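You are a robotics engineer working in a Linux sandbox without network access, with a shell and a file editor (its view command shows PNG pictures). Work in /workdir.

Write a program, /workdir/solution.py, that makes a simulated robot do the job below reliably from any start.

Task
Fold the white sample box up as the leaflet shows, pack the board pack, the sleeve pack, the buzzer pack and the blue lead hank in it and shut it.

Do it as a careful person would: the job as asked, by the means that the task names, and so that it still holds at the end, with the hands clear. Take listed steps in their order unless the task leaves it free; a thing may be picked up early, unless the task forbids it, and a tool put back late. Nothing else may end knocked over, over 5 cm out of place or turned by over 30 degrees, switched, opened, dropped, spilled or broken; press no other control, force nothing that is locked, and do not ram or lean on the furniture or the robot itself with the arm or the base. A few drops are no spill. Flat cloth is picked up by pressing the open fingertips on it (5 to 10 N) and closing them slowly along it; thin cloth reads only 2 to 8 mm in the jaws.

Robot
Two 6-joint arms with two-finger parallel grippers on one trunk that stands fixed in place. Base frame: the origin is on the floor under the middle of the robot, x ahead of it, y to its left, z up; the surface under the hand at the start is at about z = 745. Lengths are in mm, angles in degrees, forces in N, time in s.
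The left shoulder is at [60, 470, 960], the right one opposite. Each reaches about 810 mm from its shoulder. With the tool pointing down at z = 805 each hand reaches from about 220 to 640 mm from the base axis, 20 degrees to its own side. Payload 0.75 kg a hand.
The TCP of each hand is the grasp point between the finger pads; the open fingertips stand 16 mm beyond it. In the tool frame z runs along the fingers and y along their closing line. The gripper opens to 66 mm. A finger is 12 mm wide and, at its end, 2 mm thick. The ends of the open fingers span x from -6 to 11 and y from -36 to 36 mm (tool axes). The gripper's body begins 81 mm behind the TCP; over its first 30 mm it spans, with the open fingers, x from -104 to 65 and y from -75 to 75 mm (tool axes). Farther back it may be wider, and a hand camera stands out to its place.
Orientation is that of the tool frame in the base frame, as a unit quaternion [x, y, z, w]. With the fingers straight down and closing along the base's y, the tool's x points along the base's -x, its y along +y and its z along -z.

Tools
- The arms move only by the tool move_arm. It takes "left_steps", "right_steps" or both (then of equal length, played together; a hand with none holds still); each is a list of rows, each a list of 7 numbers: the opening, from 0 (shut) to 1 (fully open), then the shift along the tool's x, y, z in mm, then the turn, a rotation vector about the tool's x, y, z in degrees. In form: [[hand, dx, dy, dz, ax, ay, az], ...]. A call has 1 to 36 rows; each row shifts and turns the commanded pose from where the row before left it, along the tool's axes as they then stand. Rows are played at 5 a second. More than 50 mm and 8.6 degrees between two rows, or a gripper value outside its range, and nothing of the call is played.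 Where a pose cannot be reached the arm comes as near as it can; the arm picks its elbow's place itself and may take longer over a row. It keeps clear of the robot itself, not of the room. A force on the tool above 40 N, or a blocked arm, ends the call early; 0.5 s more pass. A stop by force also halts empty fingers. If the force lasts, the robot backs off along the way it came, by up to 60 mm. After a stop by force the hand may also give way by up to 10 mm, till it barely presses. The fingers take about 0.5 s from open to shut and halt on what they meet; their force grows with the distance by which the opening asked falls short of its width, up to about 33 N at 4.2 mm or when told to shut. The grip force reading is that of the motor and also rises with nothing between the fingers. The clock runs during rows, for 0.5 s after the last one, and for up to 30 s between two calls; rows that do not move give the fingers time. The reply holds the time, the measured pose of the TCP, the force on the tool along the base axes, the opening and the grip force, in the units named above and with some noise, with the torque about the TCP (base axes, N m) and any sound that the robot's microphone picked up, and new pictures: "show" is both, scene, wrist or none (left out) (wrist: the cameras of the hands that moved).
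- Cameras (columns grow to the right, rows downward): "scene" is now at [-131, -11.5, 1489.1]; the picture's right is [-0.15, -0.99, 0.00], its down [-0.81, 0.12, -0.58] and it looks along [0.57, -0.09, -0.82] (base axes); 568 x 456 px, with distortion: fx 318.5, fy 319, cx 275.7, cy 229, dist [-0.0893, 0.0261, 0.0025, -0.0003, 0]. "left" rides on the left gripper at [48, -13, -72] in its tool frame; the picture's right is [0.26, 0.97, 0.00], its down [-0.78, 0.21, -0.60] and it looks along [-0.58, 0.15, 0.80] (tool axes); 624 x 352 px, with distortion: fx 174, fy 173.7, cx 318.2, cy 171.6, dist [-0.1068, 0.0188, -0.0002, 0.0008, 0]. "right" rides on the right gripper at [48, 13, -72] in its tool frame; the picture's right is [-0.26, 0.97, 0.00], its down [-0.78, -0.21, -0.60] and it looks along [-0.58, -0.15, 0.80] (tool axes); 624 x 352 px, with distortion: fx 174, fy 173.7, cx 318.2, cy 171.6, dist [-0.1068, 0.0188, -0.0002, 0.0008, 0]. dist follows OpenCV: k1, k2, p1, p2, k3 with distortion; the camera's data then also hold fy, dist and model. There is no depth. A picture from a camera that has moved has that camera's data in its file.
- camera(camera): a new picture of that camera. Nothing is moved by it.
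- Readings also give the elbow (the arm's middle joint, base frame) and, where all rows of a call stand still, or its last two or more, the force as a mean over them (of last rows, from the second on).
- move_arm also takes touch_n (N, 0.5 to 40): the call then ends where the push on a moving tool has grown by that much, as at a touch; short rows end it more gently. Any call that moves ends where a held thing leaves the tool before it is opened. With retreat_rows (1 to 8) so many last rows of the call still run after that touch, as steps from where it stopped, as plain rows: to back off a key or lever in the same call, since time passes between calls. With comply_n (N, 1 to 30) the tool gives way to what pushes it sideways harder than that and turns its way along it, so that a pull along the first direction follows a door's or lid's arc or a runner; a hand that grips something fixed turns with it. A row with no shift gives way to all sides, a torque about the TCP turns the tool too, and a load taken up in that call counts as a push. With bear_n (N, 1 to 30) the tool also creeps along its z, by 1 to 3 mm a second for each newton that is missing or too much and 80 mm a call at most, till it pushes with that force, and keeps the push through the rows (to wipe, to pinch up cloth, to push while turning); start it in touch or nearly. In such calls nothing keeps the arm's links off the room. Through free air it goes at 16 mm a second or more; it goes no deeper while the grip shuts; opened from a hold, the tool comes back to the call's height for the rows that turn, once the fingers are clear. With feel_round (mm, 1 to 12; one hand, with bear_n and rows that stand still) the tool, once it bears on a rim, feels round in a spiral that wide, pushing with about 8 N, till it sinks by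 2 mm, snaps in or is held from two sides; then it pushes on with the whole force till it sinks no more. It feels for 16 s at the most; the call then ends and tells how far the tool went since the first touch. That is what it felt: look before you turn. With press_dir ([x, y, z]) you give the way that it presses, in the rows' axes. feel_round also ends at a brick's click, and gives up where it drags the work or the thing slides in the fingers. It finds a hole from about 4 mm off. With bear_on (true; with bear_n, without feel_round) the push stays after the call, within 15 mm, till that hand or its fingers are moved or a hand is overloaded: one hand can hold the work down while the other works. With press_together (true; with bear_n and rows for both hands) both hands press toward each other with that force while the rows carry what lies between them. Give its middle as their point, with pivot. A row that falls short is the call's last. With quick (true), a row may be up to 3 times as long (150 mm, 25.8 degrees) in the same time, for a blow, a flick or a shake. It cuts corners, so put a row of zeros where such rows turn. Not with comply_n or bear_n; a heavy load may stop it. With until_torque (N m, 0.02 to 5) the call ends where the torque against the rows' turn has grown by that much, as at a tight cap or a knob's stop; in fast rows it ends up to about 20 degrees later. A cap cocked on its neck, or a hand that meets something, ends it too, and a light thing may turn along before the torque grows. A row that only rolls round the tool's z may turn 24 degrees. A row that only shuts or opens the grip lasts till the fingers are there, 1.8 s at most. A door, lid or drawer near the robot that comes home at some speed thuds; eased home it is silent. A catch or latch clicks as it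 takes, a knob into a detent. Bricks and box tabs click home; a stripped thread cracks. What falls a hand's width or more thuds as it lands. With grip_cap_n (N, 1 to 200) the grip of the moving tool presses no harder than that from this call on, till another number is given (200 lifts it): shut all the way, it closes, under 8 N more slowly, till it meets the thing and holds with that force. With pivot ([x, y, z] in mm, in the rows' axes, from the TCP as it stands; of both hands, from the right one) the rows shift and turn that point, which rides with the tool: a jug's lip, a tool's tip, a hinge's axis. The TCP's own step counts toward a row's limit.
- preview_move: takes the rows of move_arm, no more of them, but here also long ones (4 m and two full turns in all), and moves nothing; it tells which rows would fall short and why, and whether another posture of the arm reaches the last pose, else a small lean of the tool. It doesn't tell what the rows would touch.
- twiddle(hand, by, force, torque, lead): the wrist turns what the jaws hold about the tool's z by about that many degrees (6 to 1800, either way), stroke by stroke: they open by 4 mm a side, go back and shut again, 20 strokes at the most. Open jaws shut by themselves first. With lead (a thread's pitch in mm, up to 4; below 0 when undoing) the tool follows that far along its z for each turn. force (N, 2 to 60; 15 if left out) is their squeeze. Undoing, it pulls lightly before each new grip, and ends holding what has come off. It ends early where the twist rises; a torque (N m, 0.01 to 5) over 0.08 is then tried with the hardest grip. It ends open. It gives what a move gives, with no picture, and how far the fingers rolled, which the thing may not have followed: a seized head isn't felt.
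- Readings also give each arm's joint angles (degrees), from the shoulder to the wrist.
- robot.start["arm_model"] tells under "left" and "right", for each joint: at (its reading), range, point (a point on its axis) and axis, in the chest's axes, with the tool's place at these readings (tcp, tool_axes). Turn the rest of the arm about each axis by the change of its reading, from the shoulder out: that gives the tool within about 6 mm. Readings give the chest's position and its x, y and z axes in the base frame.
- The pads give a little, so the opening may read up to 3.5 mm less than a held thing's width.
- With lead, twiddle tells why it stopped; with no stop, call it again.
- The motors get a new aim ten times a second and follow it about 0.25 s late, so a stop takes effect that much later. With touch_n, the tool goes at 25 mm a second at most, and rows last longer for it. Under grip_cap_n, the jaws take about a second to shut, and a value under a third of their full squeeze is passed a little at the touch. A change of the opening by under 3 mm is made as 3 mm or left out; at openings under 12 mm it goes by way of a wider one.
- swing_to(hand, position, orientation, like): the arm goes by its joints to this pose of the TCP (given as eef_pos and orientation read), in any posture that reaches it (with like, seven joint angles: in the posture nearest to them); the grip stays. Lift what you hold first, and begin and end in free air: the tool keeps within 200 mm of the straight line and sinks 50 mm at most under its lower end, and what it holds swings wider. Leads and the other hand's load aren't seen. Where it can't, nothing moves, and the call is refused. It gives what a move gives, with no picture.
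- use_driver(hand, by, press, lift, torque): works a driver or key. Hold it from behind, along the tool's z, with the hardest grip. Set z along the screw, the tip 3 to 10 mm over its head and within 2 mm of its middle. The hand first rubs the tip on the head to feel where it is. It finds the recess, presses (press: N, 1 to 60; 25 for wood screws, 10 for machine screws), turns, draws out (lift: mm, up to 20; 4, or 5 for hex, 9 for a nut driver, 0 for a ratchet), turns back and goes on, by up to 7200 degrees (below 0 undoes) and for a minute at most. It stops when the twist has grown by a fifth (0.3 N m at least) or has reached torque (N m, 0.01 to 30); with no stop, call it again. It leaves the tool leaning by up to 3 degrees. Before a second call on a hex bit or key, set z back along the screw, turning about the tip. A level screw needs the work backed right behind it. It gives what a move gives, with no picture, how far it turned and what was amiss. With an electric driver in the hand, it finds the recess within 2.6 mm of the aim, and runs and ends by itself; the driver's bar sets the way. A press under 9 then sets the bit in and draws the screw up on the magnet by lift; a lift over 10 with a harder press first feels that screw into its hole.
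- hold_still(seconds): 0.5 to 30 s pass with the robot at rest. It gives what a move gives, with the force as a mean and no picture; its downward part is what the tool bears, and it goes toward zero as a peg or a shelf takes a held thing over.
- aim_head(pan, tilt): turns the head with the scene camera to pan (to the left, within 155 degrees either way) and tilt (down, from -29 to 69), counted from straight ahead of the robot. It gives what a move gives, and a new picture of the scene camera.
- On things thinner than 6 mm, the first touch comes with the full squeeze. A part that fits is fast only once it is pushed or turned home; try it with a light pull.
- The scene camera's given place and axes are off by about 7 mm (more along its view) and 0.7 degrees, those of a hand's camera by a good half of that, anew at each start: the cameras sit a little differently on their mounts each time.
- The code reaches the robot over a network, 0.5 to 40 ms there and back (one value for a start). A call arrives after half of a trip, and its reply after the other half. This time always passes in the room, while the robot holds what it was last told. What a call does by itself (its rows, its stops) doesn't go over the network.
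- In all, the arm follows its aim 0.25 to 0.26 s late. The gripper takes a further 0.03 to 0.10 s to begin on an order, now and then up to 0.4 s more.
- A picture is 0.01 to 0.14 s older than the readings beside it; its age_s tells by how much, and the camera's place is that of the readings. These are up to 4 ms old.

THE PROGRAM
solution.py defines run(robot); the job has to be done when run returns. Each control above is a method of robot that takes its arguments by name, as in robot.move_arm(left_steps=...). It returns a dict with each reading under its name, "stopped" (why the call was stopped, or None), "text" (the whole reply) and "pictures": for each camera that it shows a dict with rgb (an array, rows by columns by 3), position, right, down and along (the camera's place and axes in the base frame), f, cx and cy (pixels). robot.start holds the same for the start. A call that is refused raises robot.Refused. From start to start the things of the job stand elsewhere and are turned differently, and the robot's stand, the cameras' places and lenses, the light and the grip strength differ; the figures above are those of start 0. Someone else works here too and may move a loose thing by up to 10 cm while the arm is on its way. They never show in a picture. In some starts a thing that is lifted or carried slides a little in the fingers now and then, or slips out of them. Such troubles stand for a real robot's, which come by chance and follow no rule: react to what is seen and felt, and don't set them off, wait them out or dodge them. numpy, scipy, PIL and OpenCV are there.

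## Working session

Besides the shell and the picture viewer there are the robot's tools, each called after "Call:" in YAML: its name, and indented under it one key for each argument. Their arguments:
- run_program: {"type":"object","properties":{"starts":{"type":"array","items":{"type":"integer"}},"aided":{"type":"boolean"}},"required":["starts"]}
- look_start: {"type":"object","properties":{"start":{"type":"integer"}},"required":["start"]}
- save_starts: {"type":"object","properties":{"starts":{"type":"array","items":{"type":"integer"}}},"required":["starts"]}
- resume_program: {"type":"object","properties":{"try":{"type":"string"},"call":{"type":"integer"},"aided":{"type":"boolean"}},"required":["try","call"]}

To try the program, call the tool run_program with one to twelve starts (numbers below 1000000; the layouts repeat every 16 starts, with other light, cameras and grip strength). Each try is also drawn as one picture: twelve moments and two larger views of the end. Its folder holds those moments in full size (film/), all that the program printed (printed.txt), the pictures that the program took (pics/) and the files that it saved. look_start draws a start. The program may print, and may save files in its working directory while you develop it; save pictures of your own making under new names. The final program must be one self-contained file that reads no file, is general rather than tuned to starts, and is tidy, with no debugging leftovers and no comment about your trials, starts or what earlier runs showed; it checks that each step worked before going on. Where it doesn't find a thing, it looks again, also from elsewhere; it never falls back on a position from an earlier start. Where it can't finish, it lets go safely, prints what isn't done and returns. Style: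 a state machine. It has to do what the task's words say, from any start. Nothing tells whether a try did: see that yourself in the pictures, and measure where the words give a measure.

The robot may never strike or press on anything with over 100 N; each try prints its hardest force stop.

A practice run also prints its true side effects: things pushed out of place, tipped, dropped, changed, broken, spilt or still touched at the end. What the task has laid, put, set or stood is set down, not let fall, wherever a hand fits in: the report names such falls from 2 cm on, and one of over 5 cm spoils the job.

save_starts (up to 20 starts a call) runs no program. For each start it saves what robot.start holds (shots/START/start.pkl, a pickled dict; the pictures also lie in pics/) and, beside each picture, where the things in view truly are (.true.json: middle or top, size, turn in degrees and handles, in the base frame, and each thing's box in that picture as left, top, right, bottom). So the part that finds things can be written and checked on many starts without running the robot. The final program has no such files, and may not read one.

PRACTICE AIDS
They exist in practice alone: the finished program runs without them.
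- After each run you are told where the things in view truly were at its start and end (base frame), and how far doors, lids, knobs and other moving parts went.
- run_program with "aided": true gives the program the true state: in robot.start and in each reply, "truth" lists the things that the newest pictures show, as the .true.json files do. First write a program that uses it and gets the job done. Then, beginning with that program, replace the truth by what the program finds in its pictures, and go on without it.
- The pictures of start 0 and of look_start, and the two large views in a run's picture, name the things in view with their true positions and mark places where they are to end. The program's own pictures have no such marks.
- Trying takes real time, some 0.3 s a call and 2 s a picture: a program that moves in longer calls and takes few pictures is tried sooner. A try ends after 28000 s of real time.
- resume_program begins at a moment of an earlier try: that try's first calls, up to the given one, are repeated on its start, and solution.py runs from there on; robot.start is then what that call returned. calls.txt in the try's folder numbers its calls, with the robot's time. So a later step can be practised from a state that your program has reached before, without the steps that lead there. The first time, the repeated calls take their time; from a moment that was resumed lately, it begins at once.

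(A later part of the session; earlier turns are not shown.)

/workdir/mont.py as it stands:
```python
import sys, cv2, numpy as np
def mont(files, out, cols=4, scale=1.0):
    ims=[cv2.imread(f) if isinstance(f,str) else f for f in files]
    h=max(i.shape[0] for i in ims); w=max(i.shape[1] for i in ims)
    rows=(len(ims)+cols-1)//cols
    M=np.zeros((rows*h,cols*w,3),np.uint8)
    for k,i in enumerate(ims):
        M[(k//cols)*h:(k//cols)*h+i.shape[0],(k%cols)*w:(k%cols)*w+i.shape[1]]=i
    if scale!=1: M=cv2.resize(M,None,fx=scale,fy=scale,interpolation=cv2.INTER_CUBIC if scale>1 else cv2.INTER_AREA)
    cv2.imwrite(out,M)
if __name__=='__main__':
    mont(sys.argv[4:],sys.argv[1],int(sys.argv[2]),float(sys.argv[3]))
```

```bash
cd /workdir && cat src/b_model.py src/c_motion.py
```

```text
# ---------------------------------------------------------------- the box

CARD = 3.0


def both_halves(half):
    half = np.array(half, float)
    return np.r_[half, half[::-1] * [-1, 1]]


def make_panels():
    """name: (parent, point of the crease, its axis, outline), on the flat blank.

    The blank's origin is the middle of its floor, its x points to the right side, its y to the lid.
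    """
    panels = {
        'floor': (None, None, None, both_halves([(86.5, -79), (86.5, 79)])),
        'front': ('floor', (0, -79), -EX, both_halves([(86.7, -130.2), (86.7, -79)])),
        'top': ('front', (0, -130.2), -EX, both_halves([(84.2, -136.9), (84.2, -130.2)])),
        'inner': ('top', (0, -136.9), -EX, both_halves(
            [(30, -187.5), (31, -190.5), (64, -190.5), (65, -187.5), (81.5, -187.5), (84.2, -136.9)])),
        'back': ('floor', (0, 79), EX, both_halves([(86.7, 79), (86.7, 130.2)])),
        'lid': ('back', (0, 130.2), EX, both_halves([(82, 130.2), (82, 278.2)])),
        'flap': ('lid', (0, 278.2), EX, both_halves([(77, 278.2), (66, 320.4)])),
    }
    side = np.array([(86.5, -75.8), (138, -75.8), (138, 75.8), (86.5, 75.8)])
    wing = np.array([(82, 136.3), (91, 138.3), (99, 143.4), (107, 152), (116, 165.5), (125, 183), (125, 254.8),
                     (82, 271.5)])
    for s, name in ((1, 'right'), (-1, 'left')):
        panels[name + ' side'] = ('floor', (86.5 * s, 0), -s * EY, (side * [s, 1])[::s])
        for e, end, far in ((1, 'back', 134.3), (-1, 'front', 136.6)):
            ear = np.array([(90, 75.8), (136, 75.8), (136, far - 20.3), (126, far), (90, far)])
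            panels[f'{name} {end} ear'] = (name + ' side', (0, 75.8 * e), e * EX, (ear * [s, e])[::s * e])
        panels[name + ' wing'] = ('lid', (82 * s, 0), -s * EY, (wing * [s, 1])[::s])
    return panels


PANELS = make_panels()
CREASES = [name for name in PANELS if name != 'floor']


def outline_points(step=4.0):
    """Points along all panels' outlines: panel number, place, and the way the outline runs there."""
    rows = []
    for k, panel in enumerate(PANELS.values()):
        for a, b in zip(panel[3], np.roll(panel[3], -1, 0)):
            n = max(1, int(norm(b - a) / step))
            rows += [(k, *(a + (b - a) * (i + 0.5) / n), *unit(b - a), norm(b - a)) for i in range(n)]
    rows = np.array(rows)
    zero = np.zeros(len(rows))
    return rows[:, 0].astype(int), np.c_[rows[:, 1:3], zero], np.c_[rows[:, 3:5], zero], rows[:, 5] > 6


RIM_PANEL, RIM, RIM_WAY, RIM_LONG = outline_points()


def panel_frames(place, angles):
    """For each panel the (R, t) that takes its middle plane from the flat blank into the base frame."""
    R = turn(V(place[4], place[5], 0)) @ rz(place[2])
    frames = {'floor': (R, V(place[0], place[1], TABLE + CARD / 2 + place[3]))}
    for name, angle in zip(CREASES, angles):
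        parent, point, axis, _ = PANELS[name]
        R, t = frames[parent]
        Q, c = turn(axis * angle), V(*point, 0)
        frames[name] = (R @ Q, t + R @ (c - Q @ c))
    return frames


# ---------------------------------------------------------------- pictures

class View:
    """A picture, with the camera's pose as the robot reads it."""

    def __init__(self, name, picture, q=None):
        self.name, self.q = name, q
        self.rgb = np.asarray(picture['rgb'])
        self.height, self.width = self.rgb.shape[:2]
        self.place = V(*picture['position'])
        u, _, vt = np.linalg.svd(np.c_[picture['right'], picture['down'], picture['along']])
        self.axes = u @ vt
        self.focal = V(picture['f'], picture.get('fy', picture['f']))
        self.centre = V(picture['cx'], picture['cy'])
        self.dist = V(*picture.get('dist', np.zeros(5)))
        smooth = cv2.GaussianBlur(self.rgb.astype(np.float32), (0, 0), 0.7)
        flat = smooth.reshape(-1, 3)
        blue = flat[:, 2]
        self.image = smooth / np.maximum(np.median(flat[blue >= np.percentile(blue, 98)], 0), 1)

    def project(self, pose, points):
        c = (points - pose[0]) @ pose[1]
        z = np.maximum(c[..., 2], 0.3 * np.hypot(c[..., 0], c[..., 1]) + 1e-6)
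        x, y = c[..., 0] / z, c[..., 1] / z
        k1, k2, p1, p2, k3 = self.dist
        r2 = x * x + y * y
        g = 1 + r2 * (k1 + r2 * (k2 + r2 * k3))
        u = x * g + 2 * p1 * x * y + p2 * (r2 + 2 * x * x)
        v = y * g + p1 * (r2 + 2 * y * y) + 2 * p2 * x * y
        return np.stack([u, v], -1) * self.focal + self.centre

    def holds(self, uv, margin=3):
        return ((uv[..., 0] > margin) & (uv[..., 0] < self.width - 1 - margin)
                & (uv[..., 1] > margin) & (uv[..., 1] < self.height - 1 - margin))

    def colours(self, uv):
        return np.stack([map_coordinates(self.image[..., k], [uv[..., 1], uv[..., 0]], order=1, mode='nearest')
                         for k in range(3)], -1)


def brownness(c):
    return (c[..., 0] - c[..., 2]) / (c[..., 0] + c[..., 2] + 0.03)


# ---------------------------------------------------------------- what is known of arms, cameras and box

class Belief:
    """A Gaussian over the joints' reading errors, the cameras' mounts, the box's place and its creases.

    It is refined by fitting the box's outline to pictures.
    """

    def __init__(self):
        spreads = {'box': [30, 30, rad(10), 0.3, 1e-4, 1e-4], 'creases': [1e-4] * len(CREASES),
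                   'scene mount': [6] * 3 + [rad(0.7)] * 3, 'scene glare': [0.3],
                   'jitter': [0.4] * 3 + [rad(0.1)] * 3}
        for hand in SIDE:
            spreads[hand + ' joints'] = rad([1, 0.6, 0.6, 3, 1.5, 2])
            spreads[hand + ' mount'] = [3.5] * 3 + [rad(0.35)] * 3
            spreads[hand + ' glare'] = [0.3]
        self.at, n = {}, 0
        for key, s in spreads.items():
            self.at[key] = np.arange(n, n + len(s))
            n += len(s)
        self.spreads = spreads
        self.x = np.zeros(n)
        self.cov = np.diag(np.concatenate(list(spreads.values())) ** 2)

    def __getitem__(self, key):
        return self.x[self.at[key]]

    def suppose(self, index, value, spread):
        """Forget some entries and start them anew."""
        self.x[index] = value
        self.cov[index, :] = self.cov[:, index] = 0
        self.cov[index, index] = np.square(spread)

    def crease(self, name):
        return self.at['creases'][CREASES.index(name)]

    def angle(self, name):
        return deg(self.x[self.crease(name)])

    def frames(self, x=None):
        x = self.x if x is None else x
        return panel_frames(x[self.at['box']], x[self.at['creases']])

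    def camera(self, view, x=None):
        """Where a view's camera truly was."""
        x = self.x if x is None else x
        p, R = view.place, view.axes
        if view.q is not None:
            p0, R0 = forward(view.name, view.q)
            p1, R1 = forward(view.name, view.q + x[self.at[view.name + ' joints']])
            p, R = p1 + R1 @ R0.T @ (p - p0), R1 @ R0.T @ R
        m = x[self.at[view.name + ' mount']] + x[self.at['jitter']]
        return p + R @ m[:3], R @ turn(m[3:])

    def rim(self, x, faces, pick=slice(None), along=0.0):
        R, t = map(np.array, zip(*self.frames(x).values()))
        k = RIM_PANEL[pick]
        local = RIM[pick] + RIM_WAY[pick] * along + faces[k, None] * EZ * CARD / 2
        return np.einsum('nij,nj->ni', R[k], local) + t[k]

    def contour(self, view, x):
        """The outline points that lie on the box's silhouette, their pixels and outward normals."""
        pose = self.camera(view, x)
        faces = V(*[np.sign(R[:, 2] @ (pose[0] - t)) for R, t in self.frames(x).values()])
        points = self.rim(x, faces)
        uv = view.project(pose, points)
        way = view.project(pose, self.rim(x, faces, along=0.5)) - uv
        normal = np.c_[-way[:, 1], way[:, 0]] * faces[RIM_PANEL, None] / (norm(way, axis=1)[:, None] + 1e-9)
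        mask = np.zeros((view.height, view.width), np.uint8)
        for k in range(len(PANELS)):
            cv2.fillPoly(mask, [np.round(uv[RIM_PANEL == k].clip(-3000, 3000) * 8).astype(np.int32)], 1, shift=3)
        mask = cv2.morphologyEx(mask, cv2.MORPH_CLOSE, np.ones((5, 5), np.uint8))
        d = points - pose[0]
        keep = RIM_LONG & view.holds(uv) & (d @ pose[1][:, 2] > 0.42 * norm(d, axis=1))
        for out in (2.5, 5):
            probe = np.round(uv + out * normal).astype(int).clip(0, [view.width - 1, view.height - 1])
            keep &= mask[probe[:, 1], probe[:, 0]] == 0
        pick = np.flatnonzero(keep)
        return faces, pick, uv[pick], normal[pick]

    def slopes(self, view, x, free, faces, pick, normal):
        """How far each contour point moves along its normal with each free entry."""
        def pixels(y):
            return (view.project(self.camera(view, y), self.rim(y, faces, pick)) * normal).sum(1) \
                + y[self.at[view.name + ' glare'][0]]
        base, J = pixels(x), np.zeros((len(pick), len(x)))
        for i in free:
            y = x.copy()
            y[i] += 1e-4
            J[:, i] = (pixels(y) - base) / 1e-4
        return J

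    @staticmethod
    def find_edges(view, uv, normal, reach):
        """Along each normal, how far off the step from card to table lies, and whether there is one."""
        s = np.arange(-reach - 3.5, reach + 3.6, 0.5)
        c = view.colours(uv[:, None] + s[None, :, None] * normal[:, None])
        white, brown = c[..., 2] - 0.45 * c[..., 0], brownness(c)
        step = white[:, 5:-9] - white[:, 9:-5]
        inside, outside = slice(0, -14), slice(14, None)
        fits = ((brown[:, outside] > 0.14) & (brown[:, outside] - brown[:, inside] > 0.1)
                & (np.abs(brown[:, inside]) < 0.16) & (c[:, inside, 1] > 0.33))
        score = step * fits / (1 + (s[7:-7] / (reach + 1)) ** 2)
        i, k = np.arange(len(uv)), score.argmax(1).clip(1, step.shape[1] - 2)
        a, b, d = step[i, k - 1], step[i, k], step[i, k + 1]
        found = (score[i, k] > 0.04) & (b >= a) & (b >= d)
        return s[k + 7] + 0.25 * (a - d) / np.minimum(a - 2 * b + d, -1e-9), found

    def fit(self, view, start=None, reaches=(16, 16, 8, 8, 4, 4, 2.5, 2.5)):
        """The belief after a view: (mean, covariance, contour points that fit, contour points in all)."""
        x = self.x.copy() if start is None else start.copy()
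        cov, good, pick = self.cov, 0, []
        keys = ['box', 'creases', 'jitter'] + [k for k in self.at if k.startswith(view.name)]
        free = [i for k in keys for i in self.at[k] if self.cov[i, i] > 1e-7]
        prior = np.linalg.inv(self.cov)
        for reach in reaches:
            faces, pick, uv, normal = self.contour(view, x)
            if len(pick) < 5:
                break
            off, found = self.find_edges(view, uv, normal, reach)
            off = off - x[self.at[view.name + ' glare'][0]]
            J = self.slopes(view, x, free, faces, pick, normal)
            scale, dx = max(0.5, reach / 5), np.zeros(len(x))
            for _ in range(5):
                w = found / (1 + ((off - J @ dx) / scale) ** 2) ** (2 if reach < 5 else 1) / (2 * scale) ** 2
                cov = np.linalg.inv(prior + J.T @ (J * w[:, None]))
                dx = cov @ (J.T @ (w * off) + prior @ (self.x - x))
            x = x + dx
            good = int((found & (np.abs(off - J @ dx) < 1)).sum())
        return x, cov, good, len(pick)

    def adopt(self, fit):
        self.x, self.cov = fit[0].copy(), (fit[1] + fit[1].T) / 2
        self.suppose(self.at['jitter'], 0, self.spreads['jitter'])


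# ---------------------------------------------------------------- moving the soft arms

TCP, TIP, JAW = V(0, 0, 0), V(0, 0, 16), 66.0
SAG = rad([0, .114, .101, .124, .327, 0])           # per N m of weight
PLAY = rad([.156, .467, .183, .136, .203, .167])    # by which friction holds a joint back
PLAY_LOADED = rad([0, .08, .069, .175, .021, 0])    # more of it, per N m of weight
STIFFNESS = V(70, 265, 227, 78, 37, 10)             # N m / rad

READY = rad([45, 20, 80, 0, 70, 0])

Way = namedtuple('Way', 'point axes opening push', defaults=(None,) * 4)
Step = namedtuple('Step', 'q opening push tip')


class Arm:
    """An arm's state, and the rows that take it along a way in spite of its sag and friction."""

    def __init__(self, hand, belief, reply):
        self.hand, self.belief = hand, belief
        self.read(reply)
        self.goal = Step(self.q, JAW, np.zeros(3), TCP)
        self.lean, self.command, self.doubt = np.zeros(6), self.aim(self.goal, 0), 1.0

    def read(self, reply):
        self.q = read_joints(reply, self.hand)
        self.opening = reply[self.hand + '_opening']

    def pose(self, q=None):
        return forward(self.hand, (self.q if q is None else q) + self.belief[self.hand + ' joints'])

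    def where(self, tip=TIP):
        p, R = self.pose()
        return p + R @ tip

    def lag(self):
        """From where the working point is to where it should be."""
        p, R = self.pose(self.goal.q)
        return p + R @ self.goal.tip - self.where(self.goal.tip)

    def solve(self, point, axes, tip=TIP, near=None):
        """The joint readings that put `tip` at a point, or None."""
        error = self.belief[self.hand + ' joints']
        q = inverse(self.hand, point - axes @ tip, axes, (self.goal.q if near is None else near) + error)
        return None if q is None or (q - error < LOW).any() or (q - error > HIGH).any() else q - error

    def eased(self, point, axes, tip=TIP):
        """The axes, leant away from the shoulder as little as brings the point within easy reach."""
        across = unit(np.cross(point - shoulder(self.hand), EZ))
        for lean in rad(np.arange(0, 80, 3)):
            R = turn(across * lean) @ axes
            q = self.solve(point, R, tip, READY)
            if q is not None and q[2] > rad(30) and q[1] < rad(65):
                return R
        raise Trouble(f'the {self.hand} arm does not reach {np.round(point)}')

    def give(self, step):
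        """How far the joints yield under a step's push."""
        p, R, points, axes = chain(self.hand, step.q)
        return np.cross(axes, p + R @ step.tip - points) @ step.push * 1e-3 / STIFFNESS

    def aim(self, step, lean):
        """The pose to command so that the arm comes to rest at a step, pushing as it says."""
        p, R, points, axes = chain(self.hand, step.q)
        weight = np.zeros(6)
        for mass, centre, n in ((1.0, (points[0] + points[2]) / 2, 2), (0.9, (points[2] + points[3]) / 2, 4),
                                (0.9, points[3] + R[:, 2] * 90, 6)):
            weight[:n] += 9.81e-3 * mass * (np.cross(centre - points[:n], -EZ) * axes[:n]).sum(1)
        friction = PLAY + PLAY_LOADED * np.abs(weight)
        return forward(self.hand, step.q - SAG * weight + friction * lean + self.give(step))

    def rows(self, steps):
        rows = []
        for step in steps:
            self.lean = np.clip(self.lean + (step.q - self.goal.q + 0.4 * self.give(step)) / rad(0.06), -1, 1)
            self.goal = step
            (p0, R0), (p1, R1) = self.command, self.aim(step, self.lean)
            shift, twist = R0.T @ (p1 - p0), rotvec(R0.T @ R1)
            k = min(1, 49.5 / (norm(shift) + 1e-9), rad(8.5) / (norm(twist) + 1e-9))
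            rows.append(np.r_[step.opening / JAW, k * shift, deg(k * twist)].tolist())
            self.command = p0 + R0 @ shift * k, R0 @ turn(twist * k)
        return rows

    def learn(self, gain):
        """At rest in free air: infer from where the arm is what command it is following."""
        (p0, R0), (p1, R1) = self.command, self.aim(self.goal._replace(q=self.q), self.lean)
        self.command = p0 + gain * (p1 - p0), R0 @ turn(gain * rotvec(R0.T @ R1))

    def line(self, ways, tip=TIP, pace=20.0, swing=5.0, start=None):
        """Steps along straight lines through the ways; what a way leaves out stays as it was."""
        last, steps = start or self.goal, []
        p, R = self.pose(last.q)
        p = p + R @ tip
        for way in ways:
            point = p if way.point is None else way.point
            axes = R if way.axes is None else way.axes
            opening = last.opening if way.opening is None else way.opening
            push = last.push if way.push is None else way.push * np.ones(3)
            twist, before = rotvec(R.T @ axes), last.push
            n = int(max(1, np.ceil(norm(point - p) / pace - 0.01), np.ceil(deg(norm(twist)) / swing - 0.01)))
            for k in np.arange(1, n + 1) / n:
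                q = self.solve(p + (point - p) * k, R @ turn(twist * k), tip, last.q)
                if q is None or np.abs(q - last.q).max() > rad(40):
                    raise Trouble(f'the {self.hand} arm does not reach {np.round(point)}')
                last = Step(q, opening, before + (push - before) * k, tip)
                steps.append(last)
            p, R = point, axes
        return steps

    def swing(self, q, opening=None, start=None, floor=TABLE):
        """Steps straight through joint space, raised wherever the fingertips would pass under `floor`."""
        last = start or self.goal
        opening = last.opening if opening is None else opening
        poses = [self.pose(last.q + (q - last.q) * k) for k in np.linspace(0, 1, 13)]
        need = [max(norm(b[0] - a[0]) / 36, deg(norm(rotvec(a[1].T @ b[1]))) / 7.2) for a, b in zip(poses, poses[1:])]
        n = int(max(1, np.ceil(12 * max(need)), np.ceil(np.abs(q - last.q).max() / rad(10))))
        floor = min(floor, *[(p + R @ TIP)[2] for p, R in (poses[0], poses[-1])])
        steps = []
        for k in np.arange(1, n + 1) / n:
            between = last.q + (q - last.q) * k
            p, R = self.pose(between)
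            raised = self.solve(p + EZ * max(0, floor - (p + R @ TIP)[2]), R, TCP, between)
            steps.append(Step(between if raised is None else raised, opening, np.zeros(3), TIP))
        return steps


class Rig:
    """Both arms and the cameras."""

    def __init__(self, robot):
        self.robot, self.belief = robot, Belief()
        self.arms = {hand: Arm(hand, self.belief, robot.start) for hand in SIDE}
        self.left, self.right = self.arms.values()
        self.heard = ''

    def play(self, plans, free=False, **options):
        """Play steps, given for one arm or both; `free` says that they end touching nothing."""
        n = max(map(len, plans.values()))
        plans = {arm: steps + steps[-1:] * (n - len(steps)) for arm, steps in plans.items()}
        for i in range(0, n, 36):
            reply = self.robot.move_arm(**{arm.hand + '_steps': arm.rows(steps[i:i + 36])
                                           for arm, steps in plans.items()}, **options)
            for arm in self.arms.values():
                arm.read(reply)
            self.heard += str(reply.get('sound') or '')
            short = [key for key in reply if 'out of reach' in key]
            if reply['stopped'] or short:
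                for arm in plans:
                    arm.goal = arm.goal._replace(q=arm.q, push=np.zeros(3))
                    arm.learn(1)
                    arm.doubt = 1.0
                raise Trouble(f'a move ended early: {reply["stopped"] or reply[short[0]]}')
        for arm in plans if free else ():
            arm.learn(arm.doubt)
            arm.doubt = max(0.3, arm.doubt / (1 + arm.doubt))

    def move(self, arm, *ways, tip=TIP, pace=20.0, swing=5.0, **options):
        self.play({arm: arm.line(ways, tip, pace, swing)}, **options)

    def look(self, name):
        picture = self.robot.camera(camera=name)['pictures'][name]
        return View(name, picture, self.arms[name].q if name in self.arms else None)
```

```bash
cd /workdir && cat dev/h.py dev/ops.py solution.py dry.py show.py
```

```text
# dev harness: executes src/*, adds checkpoints and truth printing
import sys,pickle,glob,json,os,time,traceback,types
sys.path.insert(0,'/workdir/dev'); sys.path.insert(0,'/workdir')
for _f in sorted(glob.glob('/workdir/src/*.py')): exec(compile(open(_f).read(),_f,'exec'))
from mont import mont
np.set_printoptions(precision=1,suppress=True,linewidth=220)
TN={'left side':'ls','right side':'rs','left front ear':'lfe','right front ear':'rfe','left back ear':'lbe','right back ear':'rbe','front wall':'fw','wall top':'top','inner wall':'in','back wall':'bw','lid':'lid','left lid wing':'lw','right lid wing':'rw','lid flap':'flap'}
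class Spy:
    """wraps robot: counts calls, keeps the truth"""
    def __init__(s,robot): s._r=robot; s.start=robot.start; s.n=0; s.truth={}; s.Refused=robot.Refused; s.t=0; s.fresh=set(); s.took(robot.start)
    def took(s,r):
        s.last=r; s.t=r.get('time',s.t); s.fresh=set()
        for t in r.get('truth',[]) or []:
            k=t['name'].replace('white sample box','').strip() or 'box'; s.truth[k]=t; s.fresh.add(k)
        if r.get('sound'): print('   SOUND',r['sound'],s.n)
        return r
    def __getattr__(s,k):
        f=getattr(s._r,k)
        def g(**a):
            r=f(**{k:v for k,v in a.items() if v is not None}); s.n+=1; return s.took(r)
        return g
def state(spy,tag=''):
    b=spy.truth.get('box',{})
    print(f'{tag}| box',b.get('centre'),b.get('yaw'),b.get('tilt'),' '.join(f"{TN.get(k,k)}{'' if k in spy.fresh else '?'}={t['now']:.1f}" for k,t in spy.truth.items() if abs(t.get('now',0))>.35))
def truebox(spy):
    G={'right side':(86.5,0),'left side':(-86.5,0),'back wall':(0,79),'front wall':(0,-79),'box':(0,0)}; T=spy.truth
    ks=[k for k in G if k in spy.fresh]
    if len(ks)<3: ks=[k for k in G if k in T]
    A=np.array([G[k] for k in ks],float); B=np.array([T[k].get('pivot',T[k]['centre'])[:2] for k in ks])
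    a=(A-A.mean(0))@[1,1j]; b=(B-B.mean(0))@[1,1j]; y=np.angle((b*a.conj()).sum())
    return np.r_[B.mean(0)-rz(y)[:2,:2]@A.mean(0),y]
def dump(o):
    if isinstance(o,Step): return ('Step',tuple(o))
    return o
def checkpoint(rig,name,extra=None):
    spy=rig.robot; r=spy.hold_still(seconds=.5)
    st=dict(name=name,key=(r['time'],*r['left_eef_pos'],*r['right_eef_pos']),x=rig.belief.x,cov=rig.belief.cov,n=spy.n,truth=spy.truth,extra=extra,
            arms={h:dict(goal=tuple(a.goal),lean=a.lean,command=a.command,doubt=a.doubt) for h,a in rig.arms.items()})
    with open('ck.pkl','ab') as f: pickle.dump(st,f)
    print(f'== checkpoint {name}: call {spy.n} t={r["time"]}')
def restore(rig):
    spy=rig.robot; r=spy.start
    if r['time']==0: return None,None
    key=V(r['time'],*r['left_eef_pos'],*r['right_eef_pos'])
    for f in sorted(glob.glob('/workdir/runs/*/ck.pkl'))[::-1]:
        with open(f,'rb') as fh:
            try:
                while 1:
                    st=pickle.load(fh); d=np.abs(V(*st['key'])-key)
                    if d[0]<.06 and d[1:].max()<.8: break
            except EOFError: continue
        rig.belief.x[:len(st['x'])]=st['x']; rig.belief.cov[:len(st['x']),:len(st['x'])]=st['cov']; spy.n=st['n']; spy.truth={**st['truth'],**spy.truth}
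        for h,a in rig.arms.items():
            d=st['arms'][h]; a.goal=Step(*d['goal']); a.lean,a.command,a.doubt=d['lean'],d['command'],d['doubt']
        print('resumed',f,st['name']); return st['name'],st['extra']
    raise SystemExit('no checkpoint')
def overlay(b,v,x=None,sc=2,full=False):
    x=b.x if x is None else x
    im=cv2.resize(v.rgb[...,::-1],None,fx=sc,fy=sc,interpolation=cv2.INTER_CUBIC)
    faces,pick,uv,n=b.contour(v,x)
    P=lambda p:tuple(int(round(a*sc+(sc-1)/2)) for a in p)
    if full:
        for p in v.project(b.camera(v,x),b.rim(x,faces)): cv2.circle(im,P(p),0,(255,0,0),-1)
    if len(pick):
        off,found=b.find_edges(v,uv,n,2.5)
        for p,o,f in zip(uv,off,found): cv2.circle(im,P(p),1,(0,200,0) if f and abs(o)<1.2 else (0,0,255),-1)
    return im
def loadview(f,q=None):
    c=json.load(open(f[:-3]+'json')); c['rgb']=cv2.imread(f)[...,::-1].copy(); return View(f.split('_')[-1][:-4],c,q)
class Lab(Rig):
    """experiments in the box frame"""
    def __init__(s,robot):
        super().__init__(Spy(robot)); s.at,s.mem=restore(s); s.mem=s.mem or {}
    def ck(s,name): checkpoint(s,name,s.mem)
    @property
    def M(s): return rz(s.belief['box'][2])
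    def W(s,*p): b=s.belief['box']; return V(b[0],b[1],TABLE+b[3])+s.M@V(*p)
    def B(s,p): return s.M.T@(p-s.W(0,0,0))
    def T(s,z,x=None,y=None): return s.M@tool(V(*z),None if x is None else V(*x),None if y is None else V(*y))
    def rep(s,a,msg=''):
        F=V(*s.robot.last.get(a.hand+'_contact_force',[0,0,0]))
        print(f'[{s.robot.n}] {msg} {a.hand[0]} at',s.B(a.where(a.goal.tip)),'lag',s.M.T@a.lag(),'F',F.round(),'o',a.opening,end=' '); state(s.robot)
    def sync(s):
        """take the box's movement from the truth"""
        t=truebox(s.robot)
        if 'tb' in s.mem: s.belief.x[s.belief.at['box'][:3]]+=t-s.mem['tb']
        s.mem['tb']=t
    def best(s,a,point,axes,tip=TIP):
        qs=[a.solve(point,axes,tip,near) for near in (a.goal.q*[1,1,1,0,0,0]+[0,0,0,0,1,0],)]
        if qs[0] is None: raise Trouble(f'no reach {a.hand} {point}')
        return qs[0]
    def travel(s,a,point,axes,tip=TIP,opening=None,height=110):
        here=a.where(); st=[]
        if here[2]<TABLE+height-5: up=V(*here[:2],TABLE+height); st=a.line([Way(up,a.eased(up,a.pose()[1]),push=0)])
        top=V(*point[:2],max(point[2],TABLE+height))
        st+=a.swing(s.best(a,top,a.eased(top,axes,tip),tip),opening,st[-1] if st else None,TABLE+height)
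        st+=a.line([Way(point,axes)],tip,start=st[-1]); s.play({a:st},free=True)
    def park(s,a): s.travel(a,V(330,SIDE[a.hand]*380,1000),DOWN)
    def calib(s,a,views):
        for k,(t,z,x,h) in enumerate(views):
            R=s.T(z,x=x); d=R@unit(V(-.15,0,1)); p=s.W(*t,0)+d*h/d[2]-R@V(48,0,-72)
            s.travel(a,p,R,TCP,JAW,height=60); v=s.look(a.hand); b=s.belief
            fits=[]
            for roll in ((-4,0,4) if k==0 else (0,)):
                x0=b.x.copy(); x0[b.at[a.hand+' joints'][3]]+=rad(roll); fits.append(b.fit(v,x0))
            f=max(fits,key=lambda f:f[2])
            if f[2]>50: b.adopt(f)
            print(a.hand,f[2:],deg(b[a.hand+' joints']),b[a.hand+' mount'][:3],b['box'][[0,1,3]],'lag',a.lag())
def guard(f):
    def run(robot):
        try: f(Lab(robot))
        except Trouble as e: print('TROUBLE',e); traceback.print_exc(limit=-3,file=sys.stdout)
    return run

# ---- dry runs
from scipy.spatial import cKDTree
def _box(x,y,z,d=9):
    g=[np.linspace(a,b,max(2,int((b-a)/d)+1)) for a,b in (x,y,z)]; P=np.stack(np.meshgrid(*g,indexing='ij'),-1)
    m=np.ones(P.shape[:3],bool); m[1:-1,1:-1,1:-1]=False; return P[m]
def hand_points(hand,opening):
    o=opening/2; F=[]
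    for z in np.arange(16,-82,-6.):
        k=min(1,(16-z)/66); x0,x1=-6-42*k,6+(8 if z<-35 else 0); t=2+24*k
        for s in (1,-1): F+=[(x,s*(o+y),z) for x in np.linspace(x0,x1,5) for y in (0,t)]
    cy=-13*SIDE[hand]
    return dict(finger=np.array(F),rail=_box((-35,15),(-78,78),(-107,-81)),cam=_box((38,65),(cy-14,cy+14),(-96,-70)),mount=_box((-104,-35),(-25,25),(-135,-81)),body=_box((-35,15),(-25,25),(-215,-107)))
def card_points(b):
    P={}
    for k,(R,t) in b.frames().items():
        o=PANELS[k][3]; g=np.stack(np.meshgrid(np.arange(o[:,0].min(),o[:,0].max(),5),np.arange(o[:,1].min(),o[:,1].max(),5)),-1).reshape(-1,2)
        g=np.r_[g[[cv2.pointPolygonTest(o.astype('f4'),tuple(p),False)>=0 for p in g.tolist()]],RIM[RIM_PANEL==list(PANELS).index(k)][:,:2]]
        P[k]=np.c_[g,0*g[:,0]]@R.T+t
    return P
def clearances(rig,plans):
    n=max(map(len,plans.values())); CP=card_points(rig.belief); names=np.concatenate([[k]*len(p) for k,p in CP.items()]); T=cKDTree(np.vstack(list(CP.values()))); worst={}
    def note(k,d): worst[k]=min(worst.get(k,1e9),d)
    for i in sorted(set(range(0,n,2))|{n-1}):
        cl={}
        for h,a in rig.arms.items():
            st=plans[a][min(i,len(plans[a])-1)] if a in plans else a.goal; p,R=a.pose(st.q)
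            cl[h]={k:P@R.T+p for k,P in hand_points(h,st.opening).items()}
            _,_,O,_=chain(h,st.q); fore=O[3]+np.linspace(0,1,12)[:,None]*(O[2]-O[3]); cl[h]['fore']=np.vstack([fore+30*d for d in np.r_[np.eye(3),-np.eye(3)]])
            if a in plans:
                m=np.minimum(st.q-LOW,HIGH-st.q); note(f'{h[0]} q{m.argmin()} limit',deg(m.min())*3); note(f'{h[0]} elbow',(deg(st.q[2])-12)*1.5); note(f'{h[0]} wrist sing',abs(deg(st.q[4]))*1.5)
                for k,P in cl[h].items():
                    if k!='finger':
                        d,j=T.query(P); note(f'{h[0]} {k}-{names[j[d.argmin()]]}',d.min()); note(f'{h[0]} {k}-table',P[:,2].min()-TABLE)
                    note(f'{h[0]} {k}-platform',np.maximum(P[:,0]-170,P[:,2]-833).min())
        Tr=cKDTree(np.vstack(list(cl['right'].values()))); nr=np.concatenate([[k]*len(p) for k,p in cl['right'].items()])
        for k,P in cl['left'].items(): d,j=Tr.query(P); note(f'l {k}-r {nr[j[d.argmin()]]}',d.min())
    return {k:round(float(v)) for k,v in worst.items() if v<15}
class DrySpy:
    def __init__(s,start): s.start=start; s.n=0; s.truth={}; s.fresh=set(); s.last={}; s.Refused=Exception
    def __getattr__(s,k): return lambda **a:{}
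class Dry(Lab):
    def __init__(s,run,name):
        d=sorted(glob.glob(f'/workdir/runs/{run}*'))[-1]; st=None
        with open(d+'/ck.pkl','rb') as fh:
            while st is None or st['name']!=name: st=pickle.load(fh)
        Rig.__init__(s,DrySpy(pickle.load(open('/workdir/shots/0/start.pkl','rb')))); s.at,s.mem=name,st['extra'] or {}
        s.belief.x[:len(st['x'])]=st['x']
        for h,a in s.arms.items(): a.goal=Step(*st['arms'][h]['goal']); a.q=a.goal.q
        for k,t in st['truth'].items():
            if 'now' in t: s.belief.x[s.belief.crease({'front wall':'front','wall top':'top','inner wall':'inner','back wall':'back'}.get(k,k.replace('lid wing','wing').replace('lid flap','flap')))]=rad(t['now'])
    def play(s,plans,**k):
        c=clearances(s,plans); fr=[f for f in traceback.extract_stack() if f.filename.endswith(('solution.py','ops.py'))]
        if c: print('  line',[f.lineno for f in fr],c)
        for a,st in plans.items(): a.goal=st[-1]; a.q=a.goal.q
    def look(s,n): pass
    def rep(s,*a): pass
    def sync(s): pass
    def ck(s,n): print('ck',n)
def _set(s,**k):
    N=dict(ls='left side',rs='right side',lfe='left front ear',rfe='right front ear',lbe='left back ear',rbe='right back ear',fw='front',top='top',inn='inner',bw='back',lid='lid',flap='flap',lw='left wing',rw='right wing')
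    for a,v in k.items(): s.belief.x[s.belief.crease(N[a])]=rad(v)
Lab.set=_set
def guard(f):
    def run(robot):
        try: f(robot if isinstance(robot,Lab) else Lab(robot))
        except Trouble as e: print('TROUBLE',e); print([(os.path.basename(t.filename),t.lineno) for t in traceback.extract_tb(sys.exc_info()[2])])
    return run
from h import *
def hold(S,a,X,Y,z,y,F=15,opening=40,height=110):
    S.travel(a,S.W(X,Y,14),S.T(z,y=y),opening=opening,height=height)
    S.move(a,Way(S.W(X,Y,5)),Way(push=V(0,0,-F)),pace=4)
def lift(S,a,h=25):
    p=a.where(); S.move(a,Way(p,push=0),Way(p+EZ*h),pace=10)
def slide(S,a,x,y,yaw,F=8):
    """a presses on the box"""
    b=S.belief['box'].copy(); p,R=a.pose(a.goal.q); p=p+R@TIP; Q=rz(rad(yaw)-b[2]); to=V(x,y,0)+Q@(p-V(b[0],b[1],0))
    S.move(a,Way(push=V(0,0,-F)+.35*F*unit(to-p)),Way(to,Q@R),Way(push=V(0,0,-F)),pace=10,swing=3); S.rep(a,'slid')
    if isinstance(S,Dry): S.belief.x[S.belief.at['box'][:3]]=x,y,rad(yaw)
    S.look('scene'); S.sync()
def duo(S,a,st,o,**k):
    """the other hand counters the level part of the push"""
    g=o.goal; S.play({a:st,o:[g._replace(push=V(*(-.5*s.push[:2]),g.push[2])) for s in st]},**k)
def side(S,s,over=132,al=.25,be=.3,Y=10,wait=20):
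    L,R=(S.left,S.right)[::s]; W=S.W; M=S.M
    A=S.T((-s*al,-s*be,-1),y=(-s,0,0)); FT=V(-6,-33,16)
    S.travel(L,W(s*147,Y,12),A,tip=FT,opening=66)
    S.move(L,Way(W(s*146,Y,0)),Way(push=V(0,0,-4)),tip=FT,pace=4); S.rep(L,'down'); z0=S.B(L.where(FT))[2]
    P=lambda a,r=51.5,d=0: W(s*(86.5+r*np.cos(a)+d*np.sin(a)),Y,z0+r*np.sin(a)-d*np.cos(a))
    F=lambda a,N,T: M@V(-s*(N*np.cos(a)+T*np.sin(a)),0,T*np.cos(a)-N*np.sin(a))
    duo(S,L,L.line([Way(W(s*146,Y,z0),push=V(0,0,-1)),Way(P(0)),Way(push=F(0,3,-1)),Way(push=F(0,6,-1))],FT,pace=4),R); S.rep(L,'edge')
    duo(S,L,L.line([Way(P(a),push=F(a,6,min(1,a*4))) for a in rad(np.arange(2,29,4.3))],FT),R); S.rep(L,'lift')
    duo(S,L,L.line([Way(P(rad(25),56),push=0),Way(W(s*146,Y,14)),Way(W(s*145,Y,z0+3))],FT,pace=6),R); S.rep(L,'let')
    FT=FT-V(0,0,9)
    st=L.line([Way(P(rad(12)))],FT,pace=4)
    st+=L.line([Way(P(a),push=F(a,3*np.cos(a),1)) for a in rad(np.arange(15,51,7))],FT,start=st[-1])
    FT=FT+V(0,0,9)
    st+=L.line([Way(P(rad(70),38,1.5),push=F(rad(70),0,1.5))],FT,pace=5,start=st[-1])
    FT=V(-6,-15,16)
    st+=L.line([Way(P(rad(70),38,1.5),opening=30)],FT,pace=10,start=st[-1])
    st+=L.line([Way(P(a,38,1.5),push=F(a,0,2)) for a in rad(np.linspace(80,over,7))],FT,start=st[-1])
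    duo(S,L,st,R); S.rep(L,'over')
    S.robot.hold_still(seconds=wait); S.rep(L,'held')
    duo(S,L,L.line([Way(P(a,38,1.5),push=0) for a in rad(np.linspace(over,68,6))]+[Way(W(s*108,Y,75))],FT),R); S.rep(L,'free')
    S.set(**{'rs' if s>0 else 'ls':80})
def ear(S,s,e,over=147,wait=12):
    L=S.left; W=S.W; name=('l','r')[s>0]+('f','b')[e>0]+'e'
    def ways(flip,angles):
        out=[]
        for a in rad(angles):
            d=S.M@V(-s*np.sin(a),e*np.cos(a),0); out.append(Way(W(86.5*s,75.8*e,28)+d*(32 if flip<0 else 43),tool(-EZ,x=flip*d)))
        return out
    for flip in (-1,1):
        try:
            w=ways(flip,np.linspace(0,over,20)); st=L.line(w,start=L.goal._replace(q=S.best(L,w[0].point,w[0].axes)),swing=8); break
        except Trouble: pass
    else: raise Trouble('no flip')
    S.travel(L,w[0].point,w[0].axes,opening=36,height=75); S.rep(L,f'{name} at {flip}')
    S.move(L,Way(opening=0),Way(),Way()); S.rep(L,'grip')
    S.move(L,*w,swing=8); S.rep(L,'twist')
    S.robot.hold_still(seconds=wait); S.rep(L,'held'); S.set(**{name:85})
    S.move(L,*ways(flip,np.linspace(over,88,9)),Way(opening=20),Way(),Way(),Way(ways(flip,[88])[0].point+EZ*45),swing=8,show='wrist'); S.rep(L,'free')
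import sys; sys.path.insert(0,'/workdir/dev')
from ops import *
@guard
def run(S):
    L,R,b=S.left,S.right,S.belief; W=S.W
    S.look('scene')
    S.travel(R,W(-147,-130,110),S.T((.25,.3,-1),y=(1,0,0)))
    hold(S,L,40,-15,(0,-.45,-1),(1,0,0),8,50)
    slide(S,L,405,150,0); S.move(L,Way(push=V(0,0,-15)))
    side(S,-1,Y=-40); S.ck('side1')
    S.travel(R,W(-100,-130,110),S.T((.25,.5,-1),y=(1,0,0)))
    S.move(L,Way(push=V(0,0,-8))); slide(S,L,385,150,0)
    S.travel(L,W(147,90,110),S.T((-.25,-.3,-1),y=(-1,0,0)),tip=V(0,-33,16))
    hold(S,R,-10,-45,(.15,.75,-1),(1,-.2,0))
    side(S,1,Y=-20); S.ck('side2')
    S.move(R,Way(push=V(0,0,-8))); lift(S,R)
    S.travel(L,W(0,60,110),DOWN)
    hold(S,R,0,-170,(.15,.5,-1),(1,-.3,0),8,60); slide(S,R,385,200,0)
    for s,e in ((1,1),(-1,1),(-1,-1),(1,-1)): ear(S,s,e)
    S.look('scene'); S.sync(); S.ck('ears')
import os; os.environ['OMP_NUM_THREADS']='1'
import sys,solution
from h import Dry
solution.run(Dry(*sys.argv[1:3]))
import sys,glob,cv2,numpy as np,os
from mont import mont
# show.py run [cols] [scale] [filter...]   ; crop hand cams to the middle with CROP env
d=sorted(glob.glob(f'runs/{sys.argv[1]}*'))[-1] if not os.path.isdir(sys.argv[1]) else sys.argv[1]
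cols=int(sys.argv[2]); sc=float(sys.argv[3]); sel=sys.argv[4:]
fs=[f for f in sorted(glob.glob(d+'/pics/*.png')) if not os.path.basename(f).startswith('000')]
if sel:
    if sel[0].startswith('-') : fs=fs[int(sel[0]):]
    elif ':' in sel[0]: a,b=sel[0].split(':'); fs=fs[int(a or 0):int(b) if b else None]
    else: fs=[f for f in fs if any(s in os.path.basename(f) for s in sel)]
ims=[]
for f in fs:
    im=cv2.imread(f)
    if 'scene' in f:
        x0,y0,w=map(int,os.environ.get('SC','110,90,312').split(',')); h=int(w*352/624)
        im=cv2.resize(im[y0:y0+h,x0:x0+w],(624,352),interpolation=cv2.INTER_CUBIC)
    elif 'CROP' in os.environ:
        x0,y0,w=map(int,os.environ['CROP'].split(',')); h=int(w*352/624)
        im=cv2.resize(im[y0:y0+h,x0:x0+w],(624,352),interpolation=cv2.INTER_CUBIC)
    cv2.putText(im,os.path.basename(f)[:-4],(4,345),0,.7,(0,255,255),2); ims.append(im)
mont(ims,'v/a.png',cols,sc); print(d,len(fs))
```

View /workdir/start0/pics/000_scene.png

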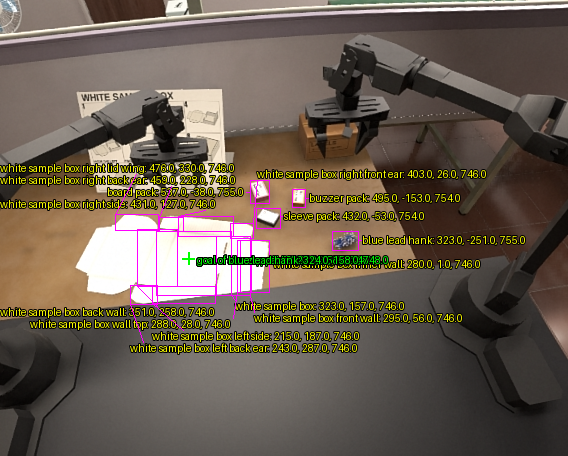

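```bash
cd /workdir && python3 dry.py 012 calib; cat runs/012_start9/solution.py; ls runs; cat shots/9/pics/*scene*.true.json | head -c 5000
```

```text
  line [10, 19] {'r q5 limit': 13}
  line [10, 20] {'r q5 limit': 12}
  line [10, 23, 15] {'r q5 limit': 12}
  line [10, 25, 15] {'r q5 limit': 13}
  line [10, 34, 15] {'r q5 limit': 14, 'l mount-r rail': 10, 'l rail-r cam': 9}
  line [10, 36, 15] {'l rail-r cam': 9, 'l mount-r rail': 10}
ck side1
  line [14, 4] {'r rail-left front ear': 11}
  line [15, 23, 15] {'r rail-left front ear': 11}
  line [15, 24, 15] {'r rail-left front ear': 11}
  line [15, 25, 15] {'r rail-left front ear': 11}
  line [15, 34, 15] {'r rail-left front ear': 11}
  line [15, 36, 15] {'r rail-left front ear': 11}
ck side2
  line [16] {'r rail-left front ear': 11}
  line [16, 6] {'r rail-left front ear': 11}
  line [19, 50] {'l mount-r rail': 5}
  line [19, 51] {'l mount-r rail': 5}
  line [19, 52] {'l mount-r rail': 5, 'l mount-r body': 4, 'l rail-r rail': 12, 'l mount-r cam': 3}
  line [19, 52] {'l rail-r cam': 14, 'l cam-r cam': 3}
  line [19, 54] {'l rail-r cam': 11}
ck ears
import sys; sys.path.insert(0,'/workdir/dev')
from h import *
@guard
def run(S):
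    L,R,b=S.left,S.right,S.belief
    t=truebox(S.robot); b.suppose(b.at['box'][:3],t,[1,1,.003]); S.sync(); print(t)
    S.park(R)
    S.calib(L,[((0,0),(0,0,-1),(0,1,0),220),((60,-40),(.3,-.4,-1),(0,-1,0),150),((-70,60),(0,-.5,-1),(1,0,0),150),((60,60),(-.3,-.4,-1),(-1,0,0),150),((0,-100),(.3,-.6,-1),(-1,1,0),140)])
    S.park(L)
    S.calib(R,[((0,-60),(0,.4,-1),(0,-1,0),220),((60,-100),(.3,.5,-1),(0,1,0),150),((-70,-60),(-.2,.5,-1),(1,0,0),150),((60,0),(.3,.8,-1),(-1,0,0),150),((0,-140),(0,0,-1),(-1,-1,0),140)])
    S.ck('calib')
    S.travel(R,S.W(-30,-10,12),S.T((0,.7,-1),y=(1,0,0)),opening=40); S.rep(R,'above')
    S.travel(L,S.W(146,10,12),S.T((-.2,-.3,-1),y=(-1,0,0)),tip=V(0,-33,16),opening=66); S.rep(L,'above')
    S.look('scene'); S.look('left'); S.look('right')
    S.ck('above')
002_start1
003_start1
004_start1
005_start1
005_start2
006_start15
007_start2
008_start4
009_start4
010_start14
010_start9
011_start9
012_start9
013_start9
014_start9
015_start9
016_start9
017_start9
018_start9
019_start9
{"time_s": 0.0, "things": [{"name": "white sample box", "centre": [397.0, 111.0, 746.0], "size": [173.0, 158.0, 3.0], "yaw": 10.0, "tilt": 0, "foot_top_z": [745.0, 748.0], "box": [163, 197, 233, 263]}, {"name": "board pack", "centre": [413.0, -224.0, 755.0], "size": [66.0, 42.0, 20.0], "yaw": -66.0, "tilt": 0, "foot_top_z": [745.0, 765.0], "box": [298, 191, 325, 215]}, {"name": "white sample box inside", "top": [397.0, 112.0, 748.0], "size": [146.0, 121.0], "yaw": 10.0}, {"name": "sleeve pack", "centre": [294.0, -170.0, 754.0], "size": [56.0, 40.0, 18.0], "yaw": -55.0, "tilt": 0, "foot_top_z": [745.0, 763.0], "box": [291, 228, 315, 252]}, {"name": "buzzer pack", "centre": [607.0, -235.0, 754.0], "size": [58.0, 36.0, 18.0], "yaw": 80.0, "tilt": 0, "foot_top_z": [745.0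, 763.0], "box": [290, 150, 309, 163]}, {"name": "blue lead hank", "centre": [438.0, -137.0, 755.0], "size": [66.0, 36.0, 20.0], "yaw": 149.0, "tilt": 0, "foot_top_z": [745.0, 765.0], "box": [271, 189, 289, 210]}, {"name": "white sample box left side", "centre": [287.0, 90.0, 746.0], "moves": "turns", "axis": [-0.18, 0.98, 0.0], "pivot": [312.0, 95.0, 746.0], "now": -0.0, "shut_open": [90.0, 0.0], "box": [177, 243, 238, 279]}, {"name": "white sample box left front ear", "centre": [306.0, -13.0, 746.0], "handles": [[320.0, -33.0, 746.0]], "moves": "turns", "axis": [-0.98, -0.18, 0.0], "pivot": [300.0, 16.0, 746.0], "now": -0.0, "shut_open": [90.0, 0.0], "box": [232, 237, 258, 259]}, {"name": "white sample box left back ear", "centre": [268.0, 193.0, 746.0], "handles": [[274.0, 216.0, 746.0]], "moves": "turns", "axis": [0.98, 0.18, 0.0], "pivot": [273.0, 165.0, 746.0], "now": 0.0, "shut_open": [90.0, 0.0], "box": [155, 263, 180, 284]}, {"name": "white sample box front wall", "centre": [416.0, 8.0, 746.0], "moves": "turns", "axis": [-0.98, -0.18, 0.0], "pivot": [411.0, 33.0, 746.0], "now": -0.0, "shut_open": [90.0, 0.0], "box": [216, 191, 251, 243]}, {"name": "white sample box wall top", "centre": [421.0, -21.0, 746.0], "moves": "turns", "axis": [-0.98, -0.18, 0.0], "pivot": [421.0, -17.0, 746.0], "now": -0.0, "shut_open": [90.0, 0.0], "box": [232, 192, 252, 236]}, {"name": "white sample box inner wall", "centre": [426.0, -49.0, 746.0], "handles": [[430.0, -65.0, 746.0]], "moves": "turns", "axis": [-0.98, -0.18, 0.0], "pivot": [422.0, -24.0, 746.0], "now": -0.0, "shut_open": [90.0, 0.0], "box": [234, 188, 269, 236]}, {"name": "white sample box back wall", "centre": [378.0, 214.0, 746.0], "moves": "turns", "axis": [0.98, 0.18, 0.0], "pivot": [383.0, 189.0, 746.0], "now": -0.0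, "shut_open": [90.0, 0.0], "box": [145, 213, 176, 269]}, {"name": "white sample box right side", "centre": [507.0, 131.0, 746.0], "moves": "turns", "axis": [0.18, -0.98, 0.0], "pivot": [482.0, 126.0, 746.0], "now": -0.0, "shut_open": [90.0, 0.0], "box": [161, 185, 215, 213]}, {"name": "white sample box left lid wing", "centre": [260.0, 296.0, 746.0], "handles": [[242.0, 305.0, 746.0]], "moves": "turns", "axis": [-0.18, 0.98, 0.0], "pivot": [280.0, 297.0, 746.0], "now": 0.0, "shut_open": [90.0, 0.0], "box": [102, 268, 154, 299]}, {"name": "white sample box right front ear", "centre": [526.0, 28.0, 746.0], "handles": [[526.0, 5.0, 746.0]], "moves": "turns", "axis": [-0.98, -0.18, 0.0], "pivot": [522.0, 57.0, 746.0], "now": -0.0, "shut_open": [90.0, 0.0], "box": [210, 182, 234, 197]}]}
```

```bash
cd /workdir && sed -i 's/hold(S,R,0,-170,(.15,.5,-1),(1,-.3,0),8,60)/hold(S,R,0,-176,(.25,1.1,-1),(1,-.25,0),8,60)/' solution.py && python3 dry.py 012 calib | tail -8; sed -i 's/hold(S,R,0,-176,(.25,1.1,-1),(1,-.25,0),8,60)/hold(S,R,0,-176,(.25,.9,-1),(-1,.25,0),8,60)/' solution.py && python3 dry.py 012 calib | tail -8
```

```text
  line [15, 36, 15] {'r rail-left front ear': 11}
ck side2
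  line [16] {'r rail-left front ear': 11}
  line [16, 6] {'r rail-left front ear': 11}
  line [18, 3] {'r mount-table': 0}
  line [18, 4] {'r mount-table': -9}
  line [18, 10] {'r mount-table': -9}
ck ears
  line [16, 6] {'r rail-left front ear': 11}
  line [19, 50] {'l mount-r mount': 7, 'l mount-r rail': 7}
  line [19, 51] {'l mount-r rail': 7}
  line [19, 52] {'l rail-r mount': 10, 'l mount-r rail': 7, 'l mount-r mount': 1}
  line [19, 54] {'l rail-r mount': 6}
  line [19, 50] {'l rail-r mount': 11, 'l cam-r mount': 3}
  line [19, 52] {'l cam-r mount': 8}
ck ears
```

```bash
cd /workdir && sed -i 's/hold(S,R,0,-176,(.25,.9,-1),(-1,.25,0),8,60)/hold(S,R,0,-178,(.2,.78,-1),(1,-.2,0),8,60)/' solution.py && python3 dry.py 012 calib | tail -8
```

```text
  line [15, 36, 15] {'r rail-left front ear': 11}
ck side2
  line [16] {'r rail-left front ear': 11}
  line [16, 6] {'r rail-left front ear': 11}
  line [18, 4] {'r mount-table': 15}
  line [18, 10] {'r mount-table': 15}
  line [19, 52] {'l mount-r cam': 3}
ck ears
```

```bash
cd /workdir && sed -i 's/hold(S,R,0,-178,(.2,.78,-1),(1,-.2,0),8,60)/hold(S,R,-15,-180,(.25,.8,-1),(1,-.2,0),8,60)/' solution.py && python3 dry.py 012 calib | tail -4
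```

```text
  line [18, 4] {'r mount-table': 11}
  line [18, 10] {'r mount-table': 11}
  line [19, 52] {'l mount-r cam': 2}
ck ears
```

```bash
cd /workdir && sed -i 's/    for s,e in ((1,1),(-1,1),(-1,-1),(1,-1)): ear(S,s,e)/    for s,e in ((1,1),(-1,1),(-1,-1),(1,-1)): ear(S,s,e); S.ck(f"ear{s}{e}")/' solution.py && python3 dry.py 012 calib | tail -8
```

```text
  line [18, 4] {'r mount-table': 11}
  line [18, 10] {'r mount-table': 11}
ck ear11
ck ear-11
  line [19, 52] {'l mount-r cam': 2}
ck ear-1-1
ck ear1-1
ck ears
```

```bash
cd /workdir && sed -i 's/((1,1),(-1,1),(-1,-1),(1,-1))/((1,1),(-1,1),(1,-1),(-1,-1))/' solution.py && python3 dry.py 012 calib | tail -6
```

```text
ck ear11
ck ear-11
ck ear1-1
  line [19, 52] {'l mount-r cam': 2}
ck ear-1-1
ck ears
```

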